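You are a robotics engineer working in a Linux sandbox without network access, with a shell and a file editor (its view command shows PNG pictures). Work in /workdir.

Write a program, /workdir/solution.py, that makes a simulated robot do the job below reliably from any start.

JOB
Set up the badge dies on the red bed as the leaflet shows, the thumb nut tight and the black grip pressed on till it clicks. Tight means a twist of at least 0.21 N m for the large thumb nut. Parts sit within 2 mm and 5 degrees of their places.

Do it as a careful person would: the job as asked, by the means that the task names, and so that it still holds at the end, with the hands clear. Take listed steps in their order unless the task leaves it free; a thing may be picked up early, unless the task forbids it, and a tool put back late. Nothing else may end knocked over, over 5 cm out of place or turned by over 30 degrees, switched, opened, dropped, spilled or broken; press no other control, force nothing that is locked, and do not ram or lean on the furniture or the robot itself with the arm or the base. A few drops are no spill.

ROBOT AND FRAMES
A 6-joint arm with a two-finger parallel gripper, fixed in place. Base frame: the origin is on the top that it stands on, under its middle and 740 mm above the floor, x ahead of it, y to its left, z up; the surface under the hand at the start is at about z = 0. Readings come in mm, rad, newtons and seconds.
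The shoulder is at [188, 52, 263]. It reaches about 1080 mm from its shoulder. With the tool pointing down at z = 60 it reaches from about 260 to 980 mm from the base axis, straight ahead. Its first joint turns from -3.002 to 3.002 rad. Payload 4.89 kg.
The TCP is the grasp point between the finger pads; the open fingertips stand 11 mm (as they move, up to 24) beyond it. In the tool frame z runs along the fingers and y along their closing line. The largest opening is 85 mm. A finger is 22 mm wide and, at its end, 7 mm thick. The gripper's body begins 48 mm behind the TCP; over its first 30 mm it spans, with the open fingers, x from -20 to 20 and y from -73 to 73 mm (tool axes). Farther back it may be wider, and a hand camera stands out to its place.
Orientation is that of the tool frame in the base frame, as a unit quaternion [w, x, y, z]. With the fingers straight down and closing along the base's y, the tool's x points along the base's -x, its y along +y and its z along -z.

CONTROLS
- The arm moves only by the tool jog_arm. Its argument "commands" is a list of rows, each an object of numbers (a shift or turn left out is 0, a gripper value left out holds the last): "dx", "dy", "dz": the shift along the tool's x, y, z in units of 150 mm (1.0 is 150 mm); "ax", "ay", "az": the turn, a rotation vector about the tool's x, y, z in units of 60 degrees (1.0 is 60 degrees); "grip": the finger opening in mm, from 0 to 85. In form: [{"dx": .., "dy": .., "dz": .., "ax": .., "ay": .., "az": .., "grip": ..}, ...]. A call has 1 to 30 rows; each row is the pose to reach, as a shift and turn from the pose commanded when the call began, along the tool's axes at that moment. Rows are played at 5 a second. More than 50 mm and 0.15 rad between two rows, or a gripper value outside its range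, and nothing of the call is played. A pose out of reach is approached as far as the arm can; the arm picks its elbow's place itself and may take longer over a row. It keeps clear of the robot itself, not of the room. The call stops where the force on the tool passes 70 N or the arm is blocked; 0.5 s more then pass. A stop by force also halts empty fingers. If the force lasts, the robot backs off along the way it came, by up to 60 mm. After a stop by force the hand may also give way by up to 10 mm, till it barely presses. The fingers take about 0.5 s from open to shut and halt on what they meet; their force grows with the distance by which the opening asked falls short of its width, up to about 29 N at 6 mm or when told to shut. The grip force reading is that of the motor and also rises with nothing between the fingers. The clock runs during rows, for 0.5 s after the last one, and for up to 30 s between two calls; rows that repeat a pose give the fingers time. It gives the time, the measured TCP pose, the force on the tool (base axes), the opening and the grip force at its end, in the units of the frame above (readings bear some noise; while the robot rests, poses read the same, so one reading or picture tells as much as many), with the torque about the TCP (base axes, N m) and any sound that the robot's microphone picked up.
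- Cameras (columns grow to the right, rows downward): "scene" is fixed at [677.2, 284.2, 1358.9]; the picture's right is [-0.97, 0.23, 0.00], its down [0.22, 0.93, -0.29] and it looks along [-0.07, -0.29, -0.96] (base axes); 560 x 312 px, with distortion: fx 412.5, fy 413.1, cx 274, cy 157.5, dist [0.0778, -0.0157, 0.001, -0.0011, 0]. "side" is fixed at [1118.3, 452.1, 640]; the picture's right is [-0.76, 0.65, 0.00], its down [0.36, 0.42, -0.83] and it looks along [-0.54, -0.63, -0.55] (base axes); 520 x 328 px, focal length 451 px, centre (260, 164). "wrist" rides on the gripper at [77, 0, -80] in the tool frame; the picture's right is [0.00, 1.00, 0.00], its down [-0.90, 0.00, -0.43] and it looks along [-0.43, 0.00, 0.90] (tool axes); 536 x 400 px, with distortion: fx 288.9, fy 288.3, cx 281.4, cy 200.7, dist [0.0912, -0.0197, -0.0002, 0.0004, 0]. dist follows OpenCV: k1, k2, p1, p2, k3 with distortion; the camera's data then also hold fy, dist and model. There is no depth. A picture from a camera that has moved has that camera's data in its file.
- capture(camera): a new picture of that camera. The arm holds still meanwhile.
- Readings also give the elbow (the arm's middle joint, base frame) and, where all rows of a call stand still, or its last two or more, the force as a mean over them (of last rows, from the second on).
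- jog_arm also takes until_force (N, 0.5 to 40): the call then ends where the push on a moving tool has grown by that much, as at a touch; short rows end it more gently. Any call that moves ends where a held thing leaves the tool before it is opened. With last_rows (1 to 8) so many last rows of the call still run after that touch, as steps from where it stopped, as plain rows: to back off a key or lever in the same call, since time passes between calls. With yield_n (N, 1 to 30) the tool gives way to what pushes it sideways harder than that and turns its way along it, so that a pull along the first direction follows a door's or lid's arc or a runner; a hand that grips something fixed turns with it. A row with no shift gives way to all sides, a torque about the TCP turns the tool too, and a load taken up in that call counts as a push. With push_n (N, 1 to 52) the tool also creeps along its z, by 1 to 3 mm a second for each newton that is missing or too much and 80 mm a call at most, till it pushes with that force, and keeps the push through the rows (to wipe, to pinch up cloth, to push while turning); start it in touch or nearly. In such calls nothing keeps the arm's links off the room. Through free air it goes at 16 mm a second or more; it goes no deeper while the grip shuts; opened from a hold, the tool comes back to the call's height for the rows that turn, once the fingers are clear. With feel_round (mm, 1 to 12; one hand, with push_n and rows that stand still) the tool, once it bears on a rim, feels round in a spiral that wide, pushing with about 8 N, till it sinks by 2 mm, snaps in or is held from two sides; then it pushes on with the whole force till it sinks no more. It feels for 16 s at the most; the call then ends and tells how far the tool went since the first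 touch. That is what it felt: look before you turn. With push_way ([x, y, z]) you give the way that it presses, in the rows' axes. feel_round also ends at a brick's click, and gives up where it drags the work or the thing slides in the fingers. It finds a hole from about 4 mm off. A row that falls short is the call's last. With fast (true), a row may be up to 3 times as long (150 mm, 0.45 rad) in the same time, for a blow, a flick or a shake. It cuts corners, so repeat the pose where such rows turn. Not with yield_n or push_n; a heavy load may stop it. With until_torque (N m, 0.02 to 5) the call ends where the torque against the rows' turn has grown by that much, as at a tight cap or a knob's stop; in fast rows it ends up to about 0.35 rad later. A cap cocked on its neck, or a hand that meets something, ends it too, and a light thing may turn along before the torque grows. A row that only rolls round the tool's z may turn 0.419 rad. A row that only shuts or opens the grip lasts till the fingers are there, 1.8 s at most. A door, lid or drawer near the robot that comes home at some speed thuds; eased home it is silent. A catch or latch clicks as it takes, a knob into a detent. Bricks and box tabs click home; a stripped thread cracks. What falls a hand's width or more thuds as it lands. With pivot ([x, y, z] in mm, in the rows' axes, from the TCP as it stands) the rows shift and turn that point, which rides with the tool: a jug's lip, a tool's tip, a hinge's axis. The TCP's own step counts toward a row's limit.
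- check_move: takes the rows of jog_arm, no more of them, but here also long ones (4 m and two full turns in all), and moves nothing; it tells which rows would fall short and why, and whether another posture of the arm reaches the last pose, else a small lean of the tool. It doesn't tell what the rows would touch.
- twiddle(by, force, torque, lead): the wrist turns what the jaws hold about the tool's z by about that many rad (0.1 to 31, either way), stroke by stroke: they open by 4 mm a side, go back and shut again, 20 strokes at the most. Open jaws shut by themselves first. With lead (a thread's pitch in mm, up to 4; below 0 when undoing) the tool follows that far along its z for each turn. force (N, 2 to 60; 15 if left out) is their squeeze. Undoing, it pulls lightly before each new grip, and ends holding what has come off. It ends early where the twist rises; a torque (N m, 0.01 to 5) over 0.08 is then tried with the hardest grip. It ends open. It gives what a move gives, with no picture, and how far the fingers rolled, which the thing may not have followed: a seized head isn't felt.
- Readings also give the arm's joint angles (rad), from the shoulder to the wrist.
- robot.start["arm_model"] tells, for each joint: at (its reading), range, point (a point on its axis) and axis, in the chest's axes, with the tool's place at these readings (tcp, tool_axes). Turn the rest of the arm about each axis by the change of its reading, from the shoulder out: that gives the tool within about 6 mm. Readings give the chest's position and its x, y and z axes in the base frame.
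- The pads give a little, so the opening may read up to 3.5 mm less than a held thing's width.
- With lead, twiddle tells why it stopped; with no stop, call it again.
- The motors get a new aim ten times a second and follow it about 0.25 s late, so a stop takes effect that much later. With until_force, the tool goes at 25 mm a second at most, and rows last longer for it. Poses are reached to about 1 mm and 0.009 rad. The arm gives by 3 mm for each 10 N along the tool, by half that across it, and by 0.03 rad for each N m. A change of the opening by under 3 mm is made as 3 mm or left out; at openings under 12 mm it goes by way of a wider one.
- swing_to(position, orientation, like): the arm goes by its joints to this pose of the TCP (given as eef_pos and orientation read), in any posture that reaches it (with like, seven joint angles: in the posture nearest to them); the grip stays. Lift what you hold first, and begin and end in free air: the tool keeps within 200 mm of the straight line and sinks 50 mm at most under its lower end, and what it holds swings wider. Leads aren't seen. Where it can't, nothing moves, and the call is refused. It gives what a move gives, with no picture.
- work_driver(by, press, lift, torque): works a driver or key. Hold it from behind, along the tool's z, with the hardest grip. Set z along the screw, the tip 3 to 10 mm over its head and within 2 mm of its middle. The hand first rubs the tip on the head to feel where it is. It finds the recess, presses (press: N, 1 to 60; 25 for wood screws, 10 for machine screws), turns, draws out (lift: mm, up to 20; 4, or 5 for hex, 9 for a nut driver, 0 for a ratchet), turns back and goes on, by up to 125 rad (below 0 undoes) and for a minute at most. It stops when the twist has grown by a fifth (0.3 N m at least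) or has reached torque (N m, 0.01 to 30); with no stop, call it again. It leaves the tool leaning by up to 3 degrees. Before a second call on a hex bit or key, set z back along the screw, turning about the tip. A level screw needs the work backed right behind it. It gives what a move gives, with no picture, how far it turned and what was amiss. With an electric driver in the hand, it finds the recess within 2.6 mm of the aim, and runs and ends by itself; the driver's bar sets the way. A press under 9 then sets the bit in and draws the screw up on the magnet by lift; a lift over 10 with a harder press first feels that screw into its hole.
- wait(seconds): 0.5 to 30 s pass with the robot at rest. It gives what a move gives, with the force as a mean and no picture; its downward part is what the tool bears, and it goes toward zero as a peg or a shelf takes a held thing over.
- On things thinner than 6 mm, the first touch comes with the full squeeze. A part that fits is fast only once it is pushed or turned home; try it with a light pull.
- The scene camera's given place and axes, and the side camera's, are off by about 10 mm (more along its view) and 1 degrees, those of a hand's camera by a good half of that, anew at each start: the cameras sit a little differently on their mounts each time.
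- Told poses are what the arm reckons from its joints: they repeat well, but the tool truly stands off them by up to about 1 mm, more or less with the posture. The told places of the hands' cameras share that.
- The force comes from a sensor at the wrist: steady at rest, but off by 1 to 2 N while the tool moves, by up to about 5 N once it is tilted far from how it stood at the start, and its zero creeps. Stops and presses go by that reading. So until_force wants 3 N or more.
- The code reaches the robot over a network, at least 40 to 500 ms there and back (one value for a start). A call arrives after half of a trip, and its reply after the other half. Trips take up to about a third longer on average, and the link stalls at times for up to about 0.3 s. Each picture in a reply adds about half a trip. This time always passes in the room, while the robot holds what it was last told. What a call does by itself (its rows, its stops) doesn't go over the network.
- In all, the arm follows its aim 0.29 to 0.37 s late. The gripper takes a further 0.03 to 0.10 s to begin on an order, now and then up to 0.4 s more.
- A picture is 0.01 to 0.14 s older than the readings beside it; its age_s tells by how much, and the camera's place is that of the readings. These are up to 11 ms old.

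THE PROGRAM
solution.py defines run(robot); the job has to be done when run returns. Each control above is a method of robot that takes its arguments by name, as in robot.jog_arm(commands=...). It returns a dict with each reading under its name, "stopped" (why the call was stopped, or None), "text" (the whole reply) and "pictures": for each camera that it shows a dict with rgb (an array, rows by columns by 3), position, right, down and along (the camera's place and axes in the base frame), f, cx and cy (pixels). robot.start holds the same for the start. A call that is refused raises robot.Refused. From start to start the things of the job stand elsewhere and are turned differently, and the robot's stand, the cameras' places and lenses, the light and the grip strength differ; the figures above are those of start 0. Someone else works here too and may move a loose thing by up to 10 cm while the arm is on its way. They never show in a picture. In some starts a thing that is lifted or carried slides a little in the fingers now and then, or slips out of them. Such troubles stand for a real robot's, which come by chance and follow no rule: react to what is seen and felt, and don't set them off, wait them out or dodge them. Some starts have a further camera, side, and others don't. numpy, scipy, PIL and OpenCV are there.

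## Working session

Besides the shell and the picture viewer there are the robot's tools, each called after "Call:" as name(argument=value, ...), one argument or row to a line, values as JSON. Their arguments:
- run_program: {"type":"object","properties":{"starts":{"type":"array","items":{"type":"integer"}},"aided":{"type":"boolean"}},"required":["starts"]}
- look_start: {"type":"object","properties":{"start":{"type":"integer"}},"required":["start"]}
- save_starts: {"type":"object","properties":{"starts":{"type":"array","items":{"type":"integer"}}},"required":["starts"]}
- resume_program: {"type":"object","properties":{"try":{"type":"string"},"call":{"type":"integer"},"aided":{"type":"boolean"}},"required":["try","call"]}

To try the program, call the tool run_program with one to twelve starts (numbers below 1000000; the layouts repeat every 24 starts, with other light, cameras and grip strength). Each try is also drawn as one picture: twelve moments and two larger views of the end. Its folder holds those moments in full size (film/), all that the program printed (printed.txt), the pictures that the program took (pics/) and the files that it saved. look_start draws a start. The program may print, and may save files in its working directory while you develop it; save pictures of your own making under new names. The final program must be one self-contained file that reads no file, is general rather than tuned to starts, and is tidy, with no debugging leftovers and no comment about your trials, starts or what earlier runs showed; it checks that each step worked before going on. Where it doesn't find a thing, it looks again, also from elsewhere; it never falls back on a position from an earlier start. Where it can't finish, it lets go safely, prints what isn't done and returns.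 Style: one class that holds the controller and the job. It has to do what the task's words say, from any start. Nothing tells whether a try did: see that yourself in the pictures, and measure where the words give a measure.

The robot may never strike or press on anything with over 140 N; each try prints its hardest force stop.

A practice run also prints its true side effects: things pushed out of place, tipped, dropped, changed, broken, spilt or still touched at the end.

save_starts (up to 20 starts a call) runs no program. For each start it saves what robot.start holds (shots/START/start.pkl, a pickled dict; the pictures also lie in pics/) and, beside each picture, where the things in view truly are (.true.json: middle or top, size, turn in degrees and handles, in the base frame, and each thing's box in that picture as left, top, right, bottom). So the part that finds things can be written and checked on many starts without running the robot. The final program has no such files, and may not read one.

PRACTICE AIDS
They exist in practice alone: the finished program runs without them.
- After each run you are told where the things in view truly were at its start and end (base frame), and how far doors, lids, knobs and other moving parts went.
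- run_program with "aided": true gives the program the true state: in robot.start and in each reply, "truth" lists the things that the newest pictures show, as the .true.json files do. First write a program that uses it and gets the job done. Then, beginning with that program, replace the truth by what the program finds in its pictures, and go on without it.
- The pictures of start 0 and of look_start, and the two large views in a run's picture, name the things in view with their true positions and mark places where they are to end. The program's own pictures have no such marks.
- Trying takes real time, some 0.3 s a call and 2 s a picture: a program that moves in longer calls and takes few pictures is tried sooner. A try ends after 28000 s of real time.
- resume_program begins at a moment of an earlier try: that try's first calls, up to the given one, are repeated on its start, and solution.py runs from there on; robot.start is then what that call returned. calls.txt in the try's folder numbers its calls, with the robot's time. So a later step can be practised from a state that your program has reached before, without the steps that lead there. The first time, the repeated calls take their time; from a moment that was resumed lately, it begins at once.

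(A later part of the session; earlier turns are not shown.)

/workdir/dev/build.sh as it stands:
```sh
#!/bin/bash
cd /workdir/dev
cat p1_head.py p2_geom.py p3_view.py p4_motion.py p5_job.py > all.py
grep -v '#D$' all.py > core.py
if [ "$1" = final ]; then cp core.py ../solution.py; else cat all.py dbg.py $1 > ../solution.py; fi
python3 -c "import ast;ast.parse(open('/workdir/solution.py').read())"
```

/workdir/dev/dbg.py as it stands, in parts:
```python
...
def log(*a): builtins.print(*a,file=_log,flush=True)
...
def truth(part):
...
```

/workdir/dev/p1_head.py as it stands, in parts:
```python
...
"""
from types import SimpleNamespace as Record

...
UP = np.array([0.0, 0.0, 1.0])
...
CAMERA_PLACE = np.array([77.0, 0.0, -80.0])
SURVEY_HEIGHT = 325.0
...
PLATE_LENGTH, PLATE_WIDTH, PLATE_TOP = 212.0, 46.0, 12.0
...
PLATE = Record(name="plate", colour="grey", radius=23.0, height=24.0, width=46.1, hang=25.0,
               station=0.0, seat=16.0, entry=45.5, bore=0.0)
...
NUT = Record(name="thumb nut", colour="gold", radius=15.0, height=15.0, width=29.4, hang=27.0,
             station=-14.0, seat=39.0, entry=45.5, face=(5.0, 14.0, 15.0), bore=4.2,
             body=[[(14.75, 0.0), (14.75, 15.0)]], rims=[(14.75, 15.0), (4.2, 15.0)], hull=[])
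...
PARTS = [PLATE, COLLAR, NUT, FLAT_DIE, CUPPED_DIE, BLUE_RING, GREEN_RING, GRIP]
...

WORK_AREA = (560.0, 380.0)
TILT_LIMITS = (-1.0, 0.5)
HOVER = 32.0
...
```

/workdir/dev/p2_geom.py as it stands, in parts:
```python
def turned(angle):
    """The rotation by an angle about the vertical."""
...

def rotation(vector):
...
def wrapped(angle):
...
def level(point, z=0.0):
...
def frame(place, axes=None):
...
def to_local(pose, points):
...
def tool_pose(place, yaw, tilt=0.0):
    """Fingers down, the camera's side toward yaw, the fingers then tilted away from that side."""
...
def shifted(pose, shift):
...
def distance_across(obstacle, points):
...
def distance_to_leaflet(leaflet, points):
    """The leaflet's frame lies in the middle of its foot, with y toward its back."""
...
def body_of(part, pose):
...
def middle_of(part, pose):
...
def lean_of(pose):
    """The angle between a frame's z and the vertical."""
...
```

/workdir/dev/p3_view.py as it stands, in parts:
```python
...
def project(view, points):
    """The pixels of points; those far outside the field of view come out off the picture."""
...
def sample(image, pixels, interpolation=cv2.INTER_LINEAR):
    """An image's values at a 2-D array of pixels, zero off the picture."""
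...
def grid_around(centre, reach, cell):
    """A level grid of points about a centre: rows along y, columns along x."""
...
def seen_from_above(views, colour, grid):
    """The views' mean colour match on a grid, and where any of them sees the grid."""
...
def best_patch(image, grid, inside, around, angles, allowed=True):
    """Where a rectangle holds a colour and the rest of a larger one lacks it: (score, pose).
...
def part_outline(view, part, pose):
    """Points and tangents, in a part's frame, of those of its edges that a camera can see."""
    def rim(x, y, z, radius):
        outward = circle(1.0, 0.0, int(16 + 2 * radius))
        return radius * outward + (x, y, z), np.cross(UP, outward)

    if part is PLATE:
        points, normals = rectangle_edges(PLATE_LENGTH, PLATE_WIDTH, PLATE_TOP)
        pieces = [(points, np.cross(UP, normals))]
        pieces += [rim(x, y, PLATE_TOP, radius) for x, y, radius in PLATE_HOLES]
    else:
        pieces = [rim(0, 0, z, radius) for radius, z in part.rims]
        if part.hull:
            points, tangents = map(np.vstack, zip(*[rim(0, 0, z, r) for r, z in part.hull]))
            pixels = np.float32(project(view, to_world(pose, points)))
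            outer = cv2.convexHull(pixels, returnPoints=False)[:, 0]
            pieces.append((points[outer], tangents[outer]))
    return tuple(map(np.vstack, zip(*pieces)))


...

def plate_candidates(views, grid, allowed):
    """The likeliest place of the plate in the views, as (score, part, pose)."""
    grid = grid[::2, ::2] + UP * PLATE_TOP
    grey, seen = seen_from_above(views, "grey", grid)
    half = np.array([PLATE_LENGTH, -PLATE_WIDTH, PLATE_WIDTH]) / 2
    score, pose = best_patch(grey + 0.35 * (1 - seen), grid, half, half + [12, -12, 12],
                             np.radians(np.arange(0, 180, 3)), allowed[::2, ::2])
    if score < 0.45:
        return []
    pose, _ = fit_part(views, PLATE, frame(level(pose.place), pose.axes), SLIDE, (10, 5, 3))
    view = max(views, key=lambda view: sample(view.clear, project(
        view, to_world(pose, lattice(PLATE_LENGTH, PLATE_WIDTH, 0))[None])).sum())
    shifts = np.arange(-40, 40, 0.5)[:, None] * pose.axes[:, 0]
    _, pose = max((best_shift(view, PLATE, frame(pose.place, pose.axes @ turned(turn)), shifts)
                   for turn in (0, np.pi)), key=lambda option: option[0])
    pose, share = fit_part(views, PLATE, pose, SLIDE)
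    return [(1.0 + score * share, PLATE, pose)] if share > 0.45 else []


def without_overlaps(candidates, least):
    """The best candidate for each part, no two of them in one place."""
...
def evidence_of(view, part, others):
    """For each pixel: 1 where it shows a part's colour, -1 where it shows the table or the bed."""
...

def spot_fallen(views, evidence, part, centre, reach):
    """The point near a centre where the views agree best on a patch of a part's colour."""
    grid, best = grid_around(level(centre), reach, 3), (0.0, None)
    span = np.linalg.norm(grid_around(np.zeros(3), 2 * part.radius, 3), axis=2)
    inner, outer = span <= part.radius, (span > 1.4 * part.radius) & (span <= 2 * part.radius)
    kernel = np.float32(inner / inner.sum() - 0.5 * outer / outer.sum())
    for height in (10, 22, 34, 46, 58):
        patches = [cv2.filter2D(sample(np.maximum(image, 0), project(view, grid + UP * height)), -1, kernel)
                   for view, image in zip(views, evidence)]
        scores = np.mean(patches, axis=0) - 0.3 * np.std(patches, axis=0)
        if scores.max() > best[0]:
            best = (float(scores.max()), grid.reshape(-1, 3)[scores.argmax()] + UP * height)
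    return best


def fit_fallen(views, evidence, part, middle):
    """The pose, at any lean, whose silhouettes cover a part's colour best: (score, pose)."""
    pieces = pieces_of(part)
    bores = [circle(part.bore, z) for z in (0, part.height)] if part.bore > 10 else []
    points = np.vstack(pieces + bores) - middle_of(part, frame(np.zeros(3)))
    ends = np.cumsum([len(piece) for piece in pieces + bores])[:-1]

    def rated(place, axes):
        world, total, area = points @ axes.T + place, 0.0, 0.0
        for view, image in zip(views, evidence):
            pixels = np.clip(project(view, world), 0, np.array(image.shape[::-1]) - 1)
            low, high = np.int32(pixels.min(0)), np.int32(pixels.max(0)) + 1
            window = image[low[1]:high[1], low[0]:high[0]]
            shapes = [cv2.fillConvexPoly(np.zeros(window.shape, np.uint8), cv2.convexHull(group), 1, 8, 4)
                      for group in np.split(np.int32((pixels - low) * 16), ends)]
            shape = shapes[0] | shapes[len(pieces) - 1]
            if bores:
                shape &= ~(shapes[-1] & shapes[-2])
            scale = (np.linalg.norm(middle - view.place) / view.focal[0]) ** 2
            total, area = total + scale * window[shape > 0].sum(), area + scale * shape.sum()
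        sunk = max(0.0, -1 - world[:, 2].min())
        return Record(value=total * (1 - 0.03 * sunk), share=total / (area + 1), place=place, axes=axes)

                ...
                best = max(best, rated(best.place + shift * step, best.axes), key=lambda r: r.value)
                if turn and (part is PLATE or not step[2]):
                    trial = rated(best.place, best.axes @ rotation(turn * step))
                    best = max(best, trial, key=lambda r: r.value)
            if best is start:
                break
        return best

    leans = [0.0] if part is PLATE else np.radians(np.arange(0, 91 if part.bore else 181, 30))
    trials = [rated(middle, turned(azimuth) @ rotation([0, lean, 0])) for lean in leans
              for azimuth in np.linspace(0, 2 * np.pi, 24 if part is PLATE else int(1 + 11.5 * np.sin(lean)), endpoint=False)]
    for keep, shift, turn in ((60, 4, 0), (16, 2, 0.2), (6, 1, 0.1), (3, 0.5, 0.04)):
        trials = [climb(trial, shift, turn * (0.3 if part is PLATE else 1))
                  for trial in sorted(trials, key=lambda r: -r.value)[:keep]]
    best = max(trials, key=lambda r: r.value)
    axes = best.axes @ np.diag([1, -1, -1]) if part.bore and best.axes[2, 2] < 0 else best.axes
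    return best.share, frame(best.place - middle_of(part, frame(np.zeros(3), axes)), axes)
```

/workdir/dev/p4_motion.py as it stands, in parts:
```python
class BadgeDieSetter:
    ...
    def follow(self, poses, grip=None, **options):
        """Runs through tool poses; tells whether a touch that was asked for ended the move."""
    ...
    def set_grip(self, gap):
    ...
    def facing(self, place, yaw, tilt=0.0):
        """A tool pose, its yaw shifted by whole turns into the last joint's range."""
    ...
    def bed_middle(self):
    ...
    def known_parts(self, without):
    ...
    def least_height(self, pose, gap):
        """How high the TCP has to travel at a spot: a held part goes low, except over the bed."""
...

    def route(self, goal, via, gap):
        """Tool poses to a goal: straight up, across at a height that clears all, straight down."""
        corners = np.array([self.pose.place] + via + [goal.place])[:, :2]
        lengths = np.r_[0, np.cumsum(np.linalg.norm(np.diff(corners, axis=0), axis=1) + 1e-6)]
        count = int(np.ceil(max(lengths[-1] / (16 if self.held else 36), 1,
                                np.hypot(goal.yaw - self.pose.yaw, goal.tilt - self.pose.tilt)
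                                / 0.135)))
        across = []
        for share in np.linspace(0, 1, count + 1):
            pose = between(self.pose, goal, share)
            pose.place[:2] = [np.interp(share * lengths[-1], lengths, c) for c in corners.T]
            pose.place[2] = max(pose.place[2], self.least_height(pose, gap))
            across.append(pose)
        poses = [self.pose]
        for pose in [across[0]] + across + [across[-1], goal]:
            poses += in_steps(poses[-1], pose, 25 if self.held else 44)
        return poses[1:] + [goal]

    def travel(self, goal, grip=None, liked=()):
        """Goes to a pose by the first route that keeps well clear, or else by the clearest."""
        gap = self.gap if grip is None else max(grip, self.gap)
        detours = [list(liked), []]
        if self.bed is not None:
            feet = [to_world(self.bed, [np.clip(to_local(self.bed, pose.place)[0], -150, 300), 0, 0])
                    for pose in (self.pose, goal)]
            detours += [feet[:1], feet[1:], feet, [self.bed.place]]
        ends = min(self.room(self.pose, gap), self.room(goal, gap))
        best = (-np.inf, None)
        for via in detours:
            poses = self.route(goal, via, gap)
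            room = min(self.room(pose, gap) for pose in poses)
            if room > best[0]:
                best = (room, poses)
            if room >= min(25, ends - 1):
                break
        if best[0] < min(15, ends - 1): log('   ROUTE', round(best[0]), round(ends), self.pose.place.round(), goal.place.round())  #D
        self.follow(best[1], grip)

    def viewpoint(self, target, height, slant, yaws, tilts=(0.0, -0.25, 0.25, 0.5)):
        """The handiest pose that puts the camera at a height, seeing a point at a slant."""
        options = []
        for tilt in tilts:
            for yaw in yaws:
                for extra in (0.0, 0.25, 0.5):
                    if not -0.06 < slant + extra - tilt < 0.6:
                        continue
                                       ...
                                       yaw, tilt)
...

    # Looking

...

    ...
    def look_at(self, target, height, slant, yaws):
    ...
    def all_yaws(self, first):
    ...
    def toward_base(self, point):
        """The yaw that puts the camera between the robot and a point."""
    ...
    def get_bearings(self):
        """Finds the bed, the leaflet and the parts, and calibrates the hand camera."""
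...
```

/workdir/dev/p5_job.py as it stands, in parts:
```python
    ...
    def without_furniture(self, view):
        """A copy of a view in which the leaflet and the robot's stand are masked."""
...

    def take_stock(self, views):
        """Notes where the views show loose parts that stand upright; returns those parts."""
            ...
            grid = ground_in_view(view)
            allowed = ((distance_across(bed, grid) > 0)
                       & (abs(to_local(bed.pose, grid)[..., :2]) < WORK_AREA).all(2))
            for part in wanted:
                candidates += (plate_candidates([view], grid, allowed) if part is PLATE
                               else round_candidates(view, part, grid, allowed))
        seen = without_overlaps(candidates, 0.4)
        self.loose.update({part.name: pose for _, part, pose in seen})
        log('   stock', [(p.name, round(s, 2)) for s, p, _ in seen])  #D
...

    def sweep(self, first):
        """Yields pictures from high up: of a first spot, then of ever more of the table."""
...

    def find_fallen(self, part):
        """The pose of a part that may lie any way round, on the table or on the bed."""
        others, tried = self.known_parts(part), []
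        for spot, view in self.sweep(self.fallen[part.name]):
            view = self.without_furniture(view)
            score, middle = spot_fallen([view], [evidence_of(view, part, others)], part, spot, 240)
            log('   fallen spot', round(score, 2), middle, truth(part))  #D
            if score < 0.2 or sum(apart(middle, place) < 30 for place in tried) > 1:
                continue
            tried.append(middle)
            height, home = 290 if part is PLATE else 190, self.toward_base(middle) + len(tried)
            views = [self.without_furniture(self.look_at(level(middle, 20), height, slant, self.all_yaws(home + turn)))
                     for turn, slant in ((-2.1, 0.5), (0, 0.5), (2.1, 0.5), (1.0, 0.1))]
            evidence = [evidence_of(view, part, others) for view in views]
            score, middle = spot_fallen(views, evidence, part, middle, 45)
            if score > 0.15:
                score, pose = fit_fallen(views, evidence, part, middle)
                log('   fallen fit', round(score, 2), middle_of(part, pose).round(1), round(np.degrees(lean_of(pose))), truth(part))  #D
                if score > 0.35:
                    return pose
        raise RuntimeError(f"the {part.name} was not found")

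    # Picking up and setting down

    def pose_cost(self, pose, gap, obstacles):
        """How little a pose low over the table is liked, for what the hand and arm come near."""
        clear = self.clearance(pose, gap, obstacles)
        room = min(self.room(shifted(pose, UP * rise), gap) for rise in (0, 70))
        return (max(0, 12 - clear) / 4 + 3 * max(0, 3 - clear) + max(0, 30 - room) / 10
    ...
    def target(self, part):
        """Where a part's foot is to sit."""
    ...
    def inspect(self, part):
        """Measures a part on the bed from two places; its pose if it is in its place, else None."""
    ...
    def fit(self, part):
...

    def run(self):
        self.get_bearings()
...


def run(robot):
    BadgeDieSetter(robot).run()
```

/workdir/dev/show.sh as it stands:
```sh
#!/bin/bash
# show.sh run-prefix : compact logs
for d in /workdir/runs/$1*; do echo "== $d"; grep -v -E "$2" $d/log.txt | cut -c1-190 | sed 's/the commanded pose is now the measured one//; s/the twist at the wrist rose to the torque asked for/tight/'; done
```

View /workdir/start0/pics/000_side.png

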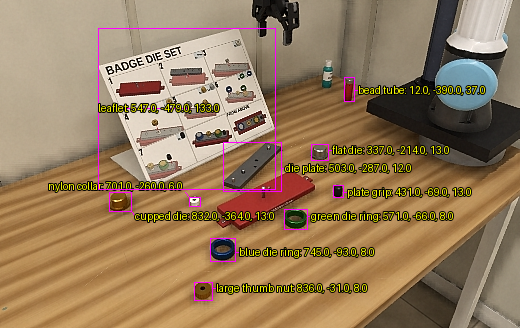

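```bash
cd /workdir/dev && python3 - <<'EOF'
import re
def sub(f,a,b):
    s=open(f).read(); assert s.count(a)==1,(f,a,s.count(a)); open(f,'w').write(s.replace(a,b))
s=open('p3_view.py').read()
i=s.index('def spot_fallen('); j=s.index('def fit_fallen(')
s=s[:i]+'''def spot_fallen(views, evidence, part, grid, allowed):
    """Where on a grid the views agree best on a patch of a part's colour: (score, its middle)."""
    span = np.linalg.norm(grid_around(np.zeros(3), 2 * part.radius, 3), axis=2)
    inner, outer = span <= part.radius, (span > 1.4 * part.radius) & (span <= 2 * part.radius)
    kernel, found = np.float32(inner / inner.sum() - 1.2 * outer / outer.sum()), []
    for height in (10, 22, 34, 46, 58):
        raised = grid + UP * height
        layers = [sample(np.maximum(image, 0), project(view, raised))
                  for view, image in zip(views, evidence)]
        if part is PLATE:
            found.append(plate_patch(np.mean(layers, axis=0), raised, allowed))
            continue
        patches = [cv2.filter2D(layer, -1, kernel) for layer in layers]
        scores = (np.mean(patches, axis=0) - 0.3 * np.std(patches, axis=0)) * allowed
        found.append((float(scores.max()), frame(raised.reshape(-1, 3)[scores.argmax()])))
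    return max(found, key=lambda option: option[0])


'''+s[j:]
open('p3_view.py','w').write(s)
sub('p3_view.py','''def plate_candidates(views, grid, allowed):
    """The likeliest place of the plate in the views, as (score, part, pose)."""
    grid = grid[::2, ::2] + UP * PLATE_TOP
    grey, seen = seen_from_above(views, "grey", grid)
    half = np.array([PLATE_LENGTH, -PLATE_WIDTH, PLATE_WIDTH]) / 2
    score, pose = best_patch(grey + 0.35 * (1 - seen), grid, half, half + [12, -12, 12],
                             np.radians(np.arange(0, 180, 3)), allowed[::2, ::2])
''','''def plate_patch(image, grid, allowed):
    """Where an image on a grid has a patch of the plate's shape: (score, pose)."""
    half = np.array([PLATE_LENGTH, -PLATE_WIDTH, PLATE_WIDTH]) / 2
    return best_patch(image, grid, half, half + [12, -12, 12], np.radians(np.arange(0, 180, 3)),
                      allowed)


def plate_candidates(views, grid, allowed):
    """The likeliest place of the plate in the views, as (score, part, pose)."""
    grid = grid[::2, ::2] + UP * PLATE_TOP
    grey, seen = seen_from_above(views, "grey", grid)
    score, pose = plate_patch(grey + 0.35 * (1 - seen), grid, allowed[::2, ::2])
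''')
sub('p3_view.py','''            scale = (np.linalg.norm(middle - view.place) / view.focal[0]) ** 2
''','''            scale = (np.linalg.norm(middle.place - view.place) / view.focal[0]) ** 2
''')
sub('p3_view.py','''value=total * (1 - 0.03 * sunk), share''','''value=total - 0.03 * sunk * area, share''')
s=open('p3_view.py').read()
i=s.index('    leans = [0.0] if part is PLATE'); j=s.index('    for keep, shift, turn in ((60')
s=s[:i]+'''    if part is PLATE:
        starts = [middle.axes @ rotation([roll, pitch, 0]) for roll in (-1.0, -0.5, 0, 0.5, 1.0)
                  for pitch in (-0.2, 0, 0.2)]
    else:
        starts = [turned(azimuth) @ rotation([0, lean, 0])
                  for lean in np.radians(np.arange(0, 91 if part.bore else 181, 30))
                  for azimuth in np.linspace(0, 2 * np.pi, int(2 + 11.5 * np.sin(lean)))[:-1]]
    trials = [rated(middle.place, axes) for axes in starts]
'''+s[j:]
open('p3_view.py','w').write(s)

# motion: route over the top, refusal, higher viewpoints
sub('p4_motion.py','''    def route(self, goal, via, gap):''','''    def route(self, goal, via, floor, gap):''')
sub('p4_motion.py','''max(pose.place[2], self.least_height(pose, gap))''','''max(pose.place[2], floor, self.least_height(pose, gap))''')
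sub('p4_motion.py','''        for via in detours:
            poses = self.route(goal, via, gap)
''','''        for floor, via in itertools.product((0.0, SURVEY_HEIGHT), detours):
            if floor and best[0] >= min(8, ends - 1):
                break
            poses = self.route(goal, via, floor, gap)
''')
sub('p4_motion.py','''        self.follow(best[1], grip)
''','''        if best[0] < min(0, self.room(self.pose, gap) - 1):
            raise InterruptedError("there is no clear way for the arm")
        self.follow(best[1], grip)
''')
sub('p1_head.py','from types import','import itertools\nfrom types import')
s=open('p4_motion.py').read()
i=s.index('    def viewpoint('); j=s.index('    # Looking')
s=s[:i]+'''    def viewpoint(self, target, height, slant, yaws):
        """The handiest pose that puts the camera at a height, or higher, seeing a point aslant."""
        for rise in (0, 50, 100, 170, 250):
            options = []
            for tilt, yaw, extra in itertools.product((0, -0.25, 0.25, 0.5), yaws, (0, 0.25, 0.5)):
                if not -0.06 < slant + extra - tilt < 0.6:
                    continue
                back = (height + rise - target[2]) * np.tan(slant + extra)
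                camera = level(target, height + rise) + back * turned(yaw)[:, 0]
                pose = self.facing(camera - tool_pose(UP, yaw, tilt).axes @ CAMERA_PLACE, yaw, tilt)
                room = self.room(pose, 85)
                cost = (max(0, 35 - room) / 5 + 4 * extra + 2 * abs(tilt)
                        + 0.5 * abs(wrapped(yaw - yaws[0])) + 0.1 * abs(pose.yaw - self.pose.yaw))
                if room > 8:
                    options.append((cost, pose))
            if options:
                return min(options, key=lambda option: option[0])[1]
        raise InterruptedError("there is no clear place to look from")

'''+s[j:]
open('p4_motion.py','w').write(s)

# job
sub('p5_job.py','''    def take_stock(self, views):''','''    def in_work_area(self, grid):
        """Which points of a grid lie about the bed, within reach and clear of the leaflet."""
        paper = distance_to_leaflet(self.leaflet, grid.reshape(-1, 3)).reshape(grid.shape[:2])
        return ((abs(to_local(self.bed_middle(), grid)[..., :2]) < WORK_AREA).all(2) & (paper > 0)
                & (np.linalg.norm((grid - self.shoulder)[..., :2], axis=2) < REACH))

    def take_stock(self, views):''')
sub('p5_job.py','''            allowed = ((distance_across(bed, grid) > 0)
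                       & (abs(to_local(bed.pose, grid)[..., :2]) < WORK_AREA).all(2))
''','''            allowed = (distance_across(bed, grid) > 0) & self.in_work_area(grid)
''')
sub('p5_job.py','''        seen = without_overlaps(candidates, 0.4)
''','''        seen = [(score, part, pose) for score, part, pose in without_overlaps(candidates, 0.4)
                if distance_across(bed, body_of(part, pose)).min() > -3]
''')
sub('p1_head.py','WORK_AREA = (560.0, 380.0)\n','WORK_AREA, REACH = (560.0, 380.0), 1000.0\n')
s=open('p5_job.py').read()
i=s.index('    def find_fallen('); j=s.index('    # Picking up and setting down')
s=s[:i]+'''    def find_fallen(self, part):
        """The pose of a part that may lie any way round, on the table or on the bed."""
        others, tried = self.known_parts(part), []
        for spot, view in self.sweep(self.fallen[part.name]):
            view, grid = self.without_furniture(view), grid_around(level(spot), 270, 3)
            allowed = self.in_work_area(grid)
            for place in tried[1:]:
                allowed &= np.linalg.norm(grid - level(place), axis=2) > 30
            score, middle = spot_fallen([view], [evidence_of(view, part, others)], part, grid, allowed)
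            log('   fallen spot', round(score, 2), middle.place.round(), truth(part))  #D
            if score < 0.2:
                continue
            tried.append(middle.place)
            spot, height = level(middle.place, 20), 290 if part is PLATE else 190
            home = self.toward_base(spot) + len(tried)
            views = [self.without_furniture(self.look_at(spot, height, slant, self.all_yaws(home + turn)))
                     for turn, slant in ((-2.1, 0.5), (0, 0.5), (2.1, 0.5), (1.0, 0.1))]
            evidence = [evidence_of(view, part, others) for view in views]
            grid = grid_around(level(spot), 180, 3)
            score, middle = spot_fallen(views, evidence, part, grid, np.linalg.norm(grid - level(spot), axis=2) < 45)
            if score > 0.15:
                score, pose = fit_fallen(views, evidence, part, middle)
                log('   fallen fit', round(score, 2), middle_of(part, pose).round(1), round(np.degrees(lean_of(pose))), truth(part))  #D
                if score > 0.35:
                    return pose
        raise RuntimeError(f"the {part.name} was not found")

'''+s[j:]
i=s.index('    def run(self):'); j=s.index('def run(robot):')
s=s[:i]+'''    def give_up(self, reason):
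        """Stands a held part down, takes the hand clear and tells what is left undone."""
        for step in (self.recover, lambda: self.set_grip(85)):
            try:
                step()
            except (InterruptedError, self.robot.Refused):
                continue
        left = [part.name for part in PARTS if part.name not in self.fitted]
        print(f"Stopped: {reason}. Not done: {', '.join(left)}.")

    def run(self):
        try:
            self.get_bearings()
            for part in PARTS:
                self.fit(part)
                if part is NUT:
                    self.fitted[PLATE.name] = self.inspect(PLATE) or self.fitted[PLATE.name]
            self.travel(shifted(self.pose, UP * 40))
            log('DONE')  #D
        except (RuntimeError, InterruptedError, self.robot.Refused) as reason:
            log('FAILED', reason)  #D
            self.give_up(reason)


'''+s[j:]
open('p5_job.py','w').write(s)
EOF
./build.sh && echo ok
```

```text
ok
```

Call:
run_program(
  starts=[4,6,7,9,10,12],
  aided=true,
)

```text
start 4: the program ran to its end; ended at 544 s after 226 calls; force stops 0; side effects: none; picture: runs/017_start4/film.png
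truly, at the start (base frame, mm): die plate middle [483.0, -293.0, 12.0], turned 156.0 degrees; nylon collar middle [754.0, -100.0, 6.0], turned 83.0 degrees; flat die middle [307.0, -296.0, 13.0], turned 78.0 degrees; blue die ring middle [959.0, -245.0, 8.0], turned -154.0 degrees; cupped die middle [790.0, -193.0, 13.0], turned 84.0 degrees; green die ring middle [488.0, -28.0, 8.0], turned 43.0 degrees; large thumb nut middle [893.0, -120.0, 8.0], turned 27.0 degrees; plate grip middle [200.0, -270.0, 13.0], turned -58.0 degrees
truly, at the end (base frame, mm): die plate middle [546.0, -174.0, 28.0], turned -179.0 degrees; nylon collar middle [561.0, -174.0, 34.0], turned 82.0 degrees; flat die middle [624.0, -173.0, 41.0], turned 79.0 degrees; blue die ring middle [624.0, -173.0, 42.0], turned -155.0 degrees; cupped die middle [496.0, -174.0, 41.0], turned 84.0 degrees; green die ring middle [496.0, -174.0, 42.0], turned 43.0 degrees; large thumb nut middle [561.0, -174.0, 47.0], turned -13.0 degrees; plate grip middle [452.0, -175.0, 41.0], turned -31.0 degrees; leaflet middle [565.0, -483.0, 133.0], turned -175.0 degrees

start 6: the program ran to its end; ended at 456 s after 209 calls; force stops 0; side effects: none; picture: runs/017_start6/film.png
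truly, at the start (base frame, mm): die plate middle [286.0, -721.0, 12.0], turned -99.0 degrees; nylon collar middle [18.0, -381.0, 6.0], turned -154.0 degrees; flat die middle [189.0, -829.0, 13.0], turned -88.0 degrees; blue die ring middle [366.0, -281.0, 8.0], turned 156.0 degrees; cupped die middle [273.0, -391.0, 13.0], turned -14.0 degrees; green die ring middle [106.0, -514.0, 8.0], turned 108.0 degrees; large thumb nut middle [269.0, -287.0, 8.0], turned 33.0 degrees; plate grip middle [49.0, -756.0, 13.0], turned -136.0 degrees
truly, at the end (base frame, mm): die plate middle [186.0, -582.0, 28.0], turned -94.0 degrees; nylon collar middle [187.0, -568.0, 33.0], turned -169.0 degrees; flat die middle [191.0, -505.0, 41.0], turned -87.0 degrees; blue die ring middle [191.0, -505.0, 42.0], turned 156.0 degrees; cupped die middle [183.0, -632.0, 41.0], turned -13.0 degrees; green die ring middle [183.0, -632.0, 42.0], turned 168.0 degrees; large thumb nut middle [187.0, -568.0, 46.0], turned -6.0 degrees; plate grip middle [180.0, -676.0, 41.0], turned -135.0 degrees; leaflet middle [511.0, -536.0, 133.0], turned -94.0 degrees

start 7: the program ran to its end; ended at 521 s after 219 calls; force stops 0; side effects: none; picture: runs/017_start7/film.png
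truly, at the start (base frame, mm): die plate middle [493.0, -336.0, 12.0], turned 167.0 degrees; nylon collar middle [671.0, -105.0, 6.0], turned 111.0 degrees; flat die middle [286.0, -392.0, 13.0], turned 131.0 degrees; blue die ring middle [781.0, -281.0, 8.0], turned -91.0 degrees; cupped die middle [847.0, -474.0, 13.0], turned -153.0 degrees; green die ring middle [247.0, -159.0, 8.0], turned -146.0 degrees; large thumb nut middle [660.0, -350.0, 8.0], turned 106.0 degrees; plate grip middle [485.0, -70.0, 13.0], turned 46.0 degrees; bead tube middle [-29.0, -468.0, 37.0], turned 164.0 degrees; paint bottle middle [-52.0, -588.0, 47.0], turned -152.0 degrees
truly, at the end (base frame, mm): die plate middle [517.0, -214.0, 28.0], turned -179.0 degrees; nylon collar middle [530.0, -213.0, 33.0], turned 110.0 degrees; flat die middle [594.0, -212.0, 41.0], turned 130.0 degrees; blue die ring middle [595.0, -212.0, 42.0], turned -91.0 degrees; cupped die middle [466.0, -215.0, 41.0], turned -138.0 degrees; green die ring middle [466.0, -215.0, 42.0], turned -132.0 degrees; large thumb nut middle [530.0, -214.0, 46.0], turned 66.0 degrees; plate grip middle [423.0, -216.0, 41.0], turned 46.0 degrees; leaflet middle [577.0, -545.0, 133.0], turned -178.0 degrees

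start 9: the program ran to its end; ended at 493 s after 214 calls; force stops 0; side effects: none; picture: runs/017_start9/film.png
truly, at the start (base frame, mm): die plate middle [646.0, -270.0, 12.0], turned -151.0 degrees; nylon collar middle [894.0, -174.0, 6.0], turned -68.0 degrees; flat die middle [323.0, -189.0, 13.0], turned 172.0 degrees; blue die ring middle [765.0, -142.0, 8.0], turned -97.0 degrees; cupped die middle [898.0, -290.0, 13.0], turned -24.0 degrees; green die ring middle [447.0, -296.0, 8.0], turned -61.0 degrees; large thumb nut middle [1019.0, -44.0, 8.0], turned 10.0 degrees; plate grip middle [345.0, -31.0, 13.0], turned 145.0 degrees
truly, at the end (base frame, mm): die plate middle [576.0, -153.0, 28.0], turned -175.0 degrees; nylon collar middle [590.0, -151.0, 34.0], turned -68.0 degrees; flat die middle [653.0, -146.0, 41.0], turned 172.0 degrees; blue die ring middle [653.0, -146.0, 42.0], turned -97.0 degrees; cupped die middle [526.0, -157.0, 41.0], turned -24.0 degrees; green die ring middle [526.0, -157.0, 42.0], turned -62.0 degrees; large thumb nut middle [590.0, -151.0, 47.0], turned -28.0 degrees; plate grip middle [482.0, -162.0, 41.0], turned 145.0 degrees; leaflet middle [642.0, -453.0, 133.0], turned -174.0 degrees

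start 10: the program ran to its end; ended at 598 s after 261 calls; force stops 0; side effects: none; picture: runs/017_start10/film.png
truly, at the start (base frame, mm): die plate middle [639.0, -139.0, 12.0], turned 157.0 degrees; nylon collar middle [688.0, -348.0, 6.0], turned -163.0 degrees; flat die middle [187.0, -429.0, 13.0], turned 120.0 degrees; blue die ring middle [903.0, -225.0, 8.0], turned -3.0 degrees; cupped die middle [935.0, -386.0, 13.0], turned -136.0 degrees; green die ring middle [414.0, -354.0, 8.0], turned 104.0 degrees; large thumb nut middle [799.0, -312.0, 8.0], turned -164.0 degrees; plate grip middle [331.0, -375.0, 13.0], turned 130.0 degrees
truly, at the end (base frame, mm): die plate middle [547.0, -284.0, 28.0], turned 176.0 degrees; nylon collar middle [561.0, -286.0, 33.0], turned -163.0 degrees; flat die middle [625.0, -290.0, 41.0], turned 120.0 degrees; blue die ring middle [625.0, -291.0, 42.0], turned 10.0 degrees; cupped die middle [497.0, -281.0, 41.0], turned -136.0 degrees; green die ring middle [497.0, -280.0, 42.0], turned 90.0 degrees; large thumb nut middle [560.0, -285.0, 46.0], turned 147.0 degrees; plate grip middle [453.0, -278.0, 41.0], turned 130.0 degrees; leaflet middle [627.0, -562.0, 133.0], turned 179.0 degrees

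start 12: the program ran to its end; ended at 531 s after 214 calls; force stops 0; side effects: none; picture: runs/017_start12/film.png
truly, at the start (base frame, mm): die plate middle [792.0, -206.0, 12.0], turned 4.0 degrees; nylon collar middle [538.0, -9.0, 6.0], turned 124.0 degrees; flat die middle [306.0, -248.0, 13.0], turned -122.0 degrees; blue die ring middle [733.0, -13.0, 8.0], turned 166.0 degrees; cupped die middle [926.0, -5.0, 13.0], turned -53.0 degrees; green die ring middle [394.0, -90.0, 8.0], turned 130.0 degrees; large thumb nut middle [477.0, 9.0, 8.0], turned -23.0 degrees; plate grip middle [312.0, -57.0, 13.0], turned -47.0 degrees; leaflet middle [560.0, -410.0, 133.0], turned -173.0 degrees
truly, at the end (base frame, mm): die plate middle [536.0, -134.0, 28.0], turned -178.0 degrees; nylon collar middle [549.0, -134.0, 34.0], turned 124.0 degrees; flat die middle [613.0, -132.0, 41.0], turned -121.0 degrees; blue die ring middle [613.0, -132.0, 42.0], turned 166.0 degrees; cupped die middle [486.0, -137.0, 41.0], turned -58.0 degrees; green die ring middle [485.0, -137.0, 42.0], turned 161.0 degrees; large thumb nut middle [549.0, -133.0, 47.0], turned -122.0 degrees; plate grip middle [442.0, -138.0, 41.0], turned -48.0 degrees; leaflet middle [560.0, -410.0, 133.0], turned -173.0 degrees
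```

```bash
cd /workdir/dev && ./show.sh 017 '^   (stock|grasp 0|gripped|twiddle None|hover share (1|0.[7-9])|inspect|touch (-|)[01]\.|hold [0-9.]+ (-|)0\.)|^[a-z ]+$'
```

```text
== /workdir/runs/017_start10
   hover share 0.01 0.55 [ 638.9 -139.7    0.2] T[699, -80, 12] y155 t0
   hold 21.6 -1.7 0.57 0.98 T[560, -285, 62] y-163 t0 off[-0.3 -0.8  0.1]
   [72] jog_arm [] stopped in row 10: the held thing left the tool [713.1, -368.6, 62.8] 0.0
   INTERRUPTED stopped in row 10: the held thing left the tool; 
   fallen spot 0.96 [ 746. -351.   10.] T[746, -349, 8] y-170 t0
   fallen fit 0.65 [ 745.1 -351.1    8. ] 4 T[746, -349, 8] y-170 t0
   touch 6.5 [0.4, 0.0, 1.3] [ 0.2 -0.2  6.5]
   twiddle tight -1.1
   grasp 9.0 tilt 0.3 opening 49.6
   [144] jog_arm [] stopped in row 15: the held thing left the tool [761.0, -346.1, 69.1] 0.0
   INTERRUPTED stopped in row 15: the held thing left the tool; 
   fallen spot 0.82 [ 806. -358.   10.] T[809, -357, 13] y-137 t0
   fallen fit 0.75 [ 808.5 -358.6   13. ] 2 T[809, -357, 13] y-137 t0
   [185] jog_arm [] stopped in row 6: the held thing left the tool [866.1, -223.7, 60.8] 0.0
   INTERRUPTED stopped in row 6: the held thing left the tool; 
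   fallen spot 0.45 [ 905. -227.   10.] T[904, -225, 8] y10 t0
   fallen fit 0.6 [ 903.1 -225.7   10. ] 3 T[904, -225, 8] y10 t0
   touch 3.8 [-0.2, 0.6, 0.2] [ 0.1 -0.5  3.7]
   [234] jog_arm [] stopped in row 7: it sank and bears again, or is held from two sides [497.0, -280.7, 58.1] 47.6
   push 10 {'feel_round': 4} [ 497.  -280.7   58.1] [-0.5, -0.9, 1.6] stopped in row 7: it sank and bears again, or is held from two sides;  None
   [254] jog_arm ['heard: snap'] stopped in row 10: the force on the tool changed by as much as was asked [452.4, -278.8, 59.4] 22.1
DONE
calls 261 pictures 86 cpu 21 time 597.5
== /workdir/runs/017_start12
   touch 29.2 [-0.3, 0.0, -2.5] [ 0.1 -0.3 29.1]
   [35] jog_arm [] stopped in row 7: it sank and bears again, or is held from two sides [535.0, -134.3, 41.2] 45.9
   push 10 {'feel_round': 4} [ 535.  -134.3   41.2] [-0.2, -0.1, -2.1] stopped in row 7: it sank and bears again, or is held from two sides;  None
   [70] jog_arm [] stopped in row 12: the held thing left the tool [546.4, -60.1, 62.8] 0.0
   INTERRUPTED stopped in row 12: the held thing left the tool; 
   fallen spot 0.89 [543. -57.  10.] T[542, -57, 8] y-9 t0
   fallen fit 0.86 [541.9 -57.6   9.5] 3 T[542, -57, 8] y-9 t0
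   touch 6.5 [0.1, -0.8, 0.7] [ 0.1 -0.1  6.5]
   twiddle tight -0.8
   grasp 9.0 tilt -0.3 opening 36.8
   set down 0.0 [462. -29.   0.] -0.3 0.3
   [207] jog_arm ['heard: snap'] stopped in row 10: the force on the tool changed by as much as was asked [441.7, -137.8, 59.1] 21.5
DONE
calls 214 pictures 70 cpu 16 time 530.8
== /workdir/runs/017_start4
   touch 7.1 [-0.6, 0.2, 0.4] [ 0.3 -0.3  7.1]
   twiddle tight 1.1
   hold 34.8 -1.0 0.86 0.74 T[496, -175, 69] y84 t0 off[0.1 0.6 0.3]
   grasp 7.5 tilt 0.15 opening 62.5
   set down 0.0 [ 758. -204.    0.] 0.15 -0.3
   grasp 7.5 tilt 0.15 opening 36.8
   set down 0.2 [ 353. -279.    0.] 0.15 -0.3
   hold 21.6 -3.4 0.31 0.81 T[464, -174, 67] y-33 t2 off[-12.3  -0.6  -1.9]
   set down 0.0 [458. -69.   0.] -0.0 6.0
   [219] jog_arm ['heard: snap'] stopped in row 10: the force on the tool changed by as much as was asked [451.5, -175.0, 59.2] 21.6
DONE
calls 226 pictures 69 cpu 17 time 544.2
== /workdir/runs/017_start6
   grasp 11.5 tilt -0.45 opening 36.7
   set down 1.9 [ 111. -416.    0.] -0.45 0.1
   grasp 1.8 tilt 0 opening 36.7
   touch 6.1 [0.1, 0.2, 1.0] [0.3 0.  6.1]
   twiddle tight -0.3
   hover share 0.66 0.74 [ 272.8 -392.     0.3] T[273, -391, 13] y-14 t0
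   hover share 0.69 0.74 [ 366.3 -281.4    0.7] T[366, -281, 8] y156 t0
   grasp 1.1 tilt 0 opening 62.5
   push 20 {} [ 179.4 -676.9   60.5] [0.7, 4.6, 20.7] None None
   [201] jog_arm ['heard: snap']  [179.3, -676.2, 59.5] 22.0
   push 32 {} [ 179.3 -676.2   59.5] [-0.5, 12.1, 32.6] None None
DONE
calls 209 pictures 62 cpu 15 time 456.3
== /workdir/runs/017_start7
   hold 21.6 -1.6 0.59 0.96 T[530, -214, 62] y110 t0 off[-0.   0.1  0.3]
   touch 6.6 [-0.8, 0.5, 1.5] [ 0.2 -0.2  6.6]
   twiddle tight -1.2
   grasp 10.6 tilt 0.3 opening 49.6
   set down 0.1 [ 638. -334.    0.] 0.3 0.3
   grasp 9.0 tilt 0.3 opening 62.5
   set down 0.1 [ 338. -289.    0.] 0.3 -0.4
   [211] jog_arm ['heard: snap']  [422.2, -215.9, 59.4] 22.0
   push 20 {} [ 422.2 -215.9   59.4] [-3.3, 4.0, 22.0] None None
DONE
calls 219 pictures 68 cpu 18 time 521.2
== /workdir/runs/017_start9
   hold 21.2 -1.3 0.57 0.85 T[590, -151, 62] y-68 t0 off[ 0.1  0.  -0.5]
   grasp 9.0 tilt 0.3 opening 44.4
   set down 0.0 [848. -92.   0.] 0.3 0.3
   touch 7.0 [0.0, -0.8, 1.3] [ 0.5 -0.5  7. ]
   twiddle tight 0.0
   grasp 7.5 tilt -0.15 opening 36.8
   set down 0.0 [458. -47.   0.] -0.15 -0.1
   hold 21.6 -1.5 1.0 0.58 T[483, -161, 69] y145 t0 off[-0.9 -1.  -0.1]
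   [207] jog_arm ['heard: snap'] stopped in row 9: the force on the tool changed by as much as was asked [481.6, -162.4, 59.1] 21.6
DONE
calls 214 pictures 65 cpu 16 time 492.9
```

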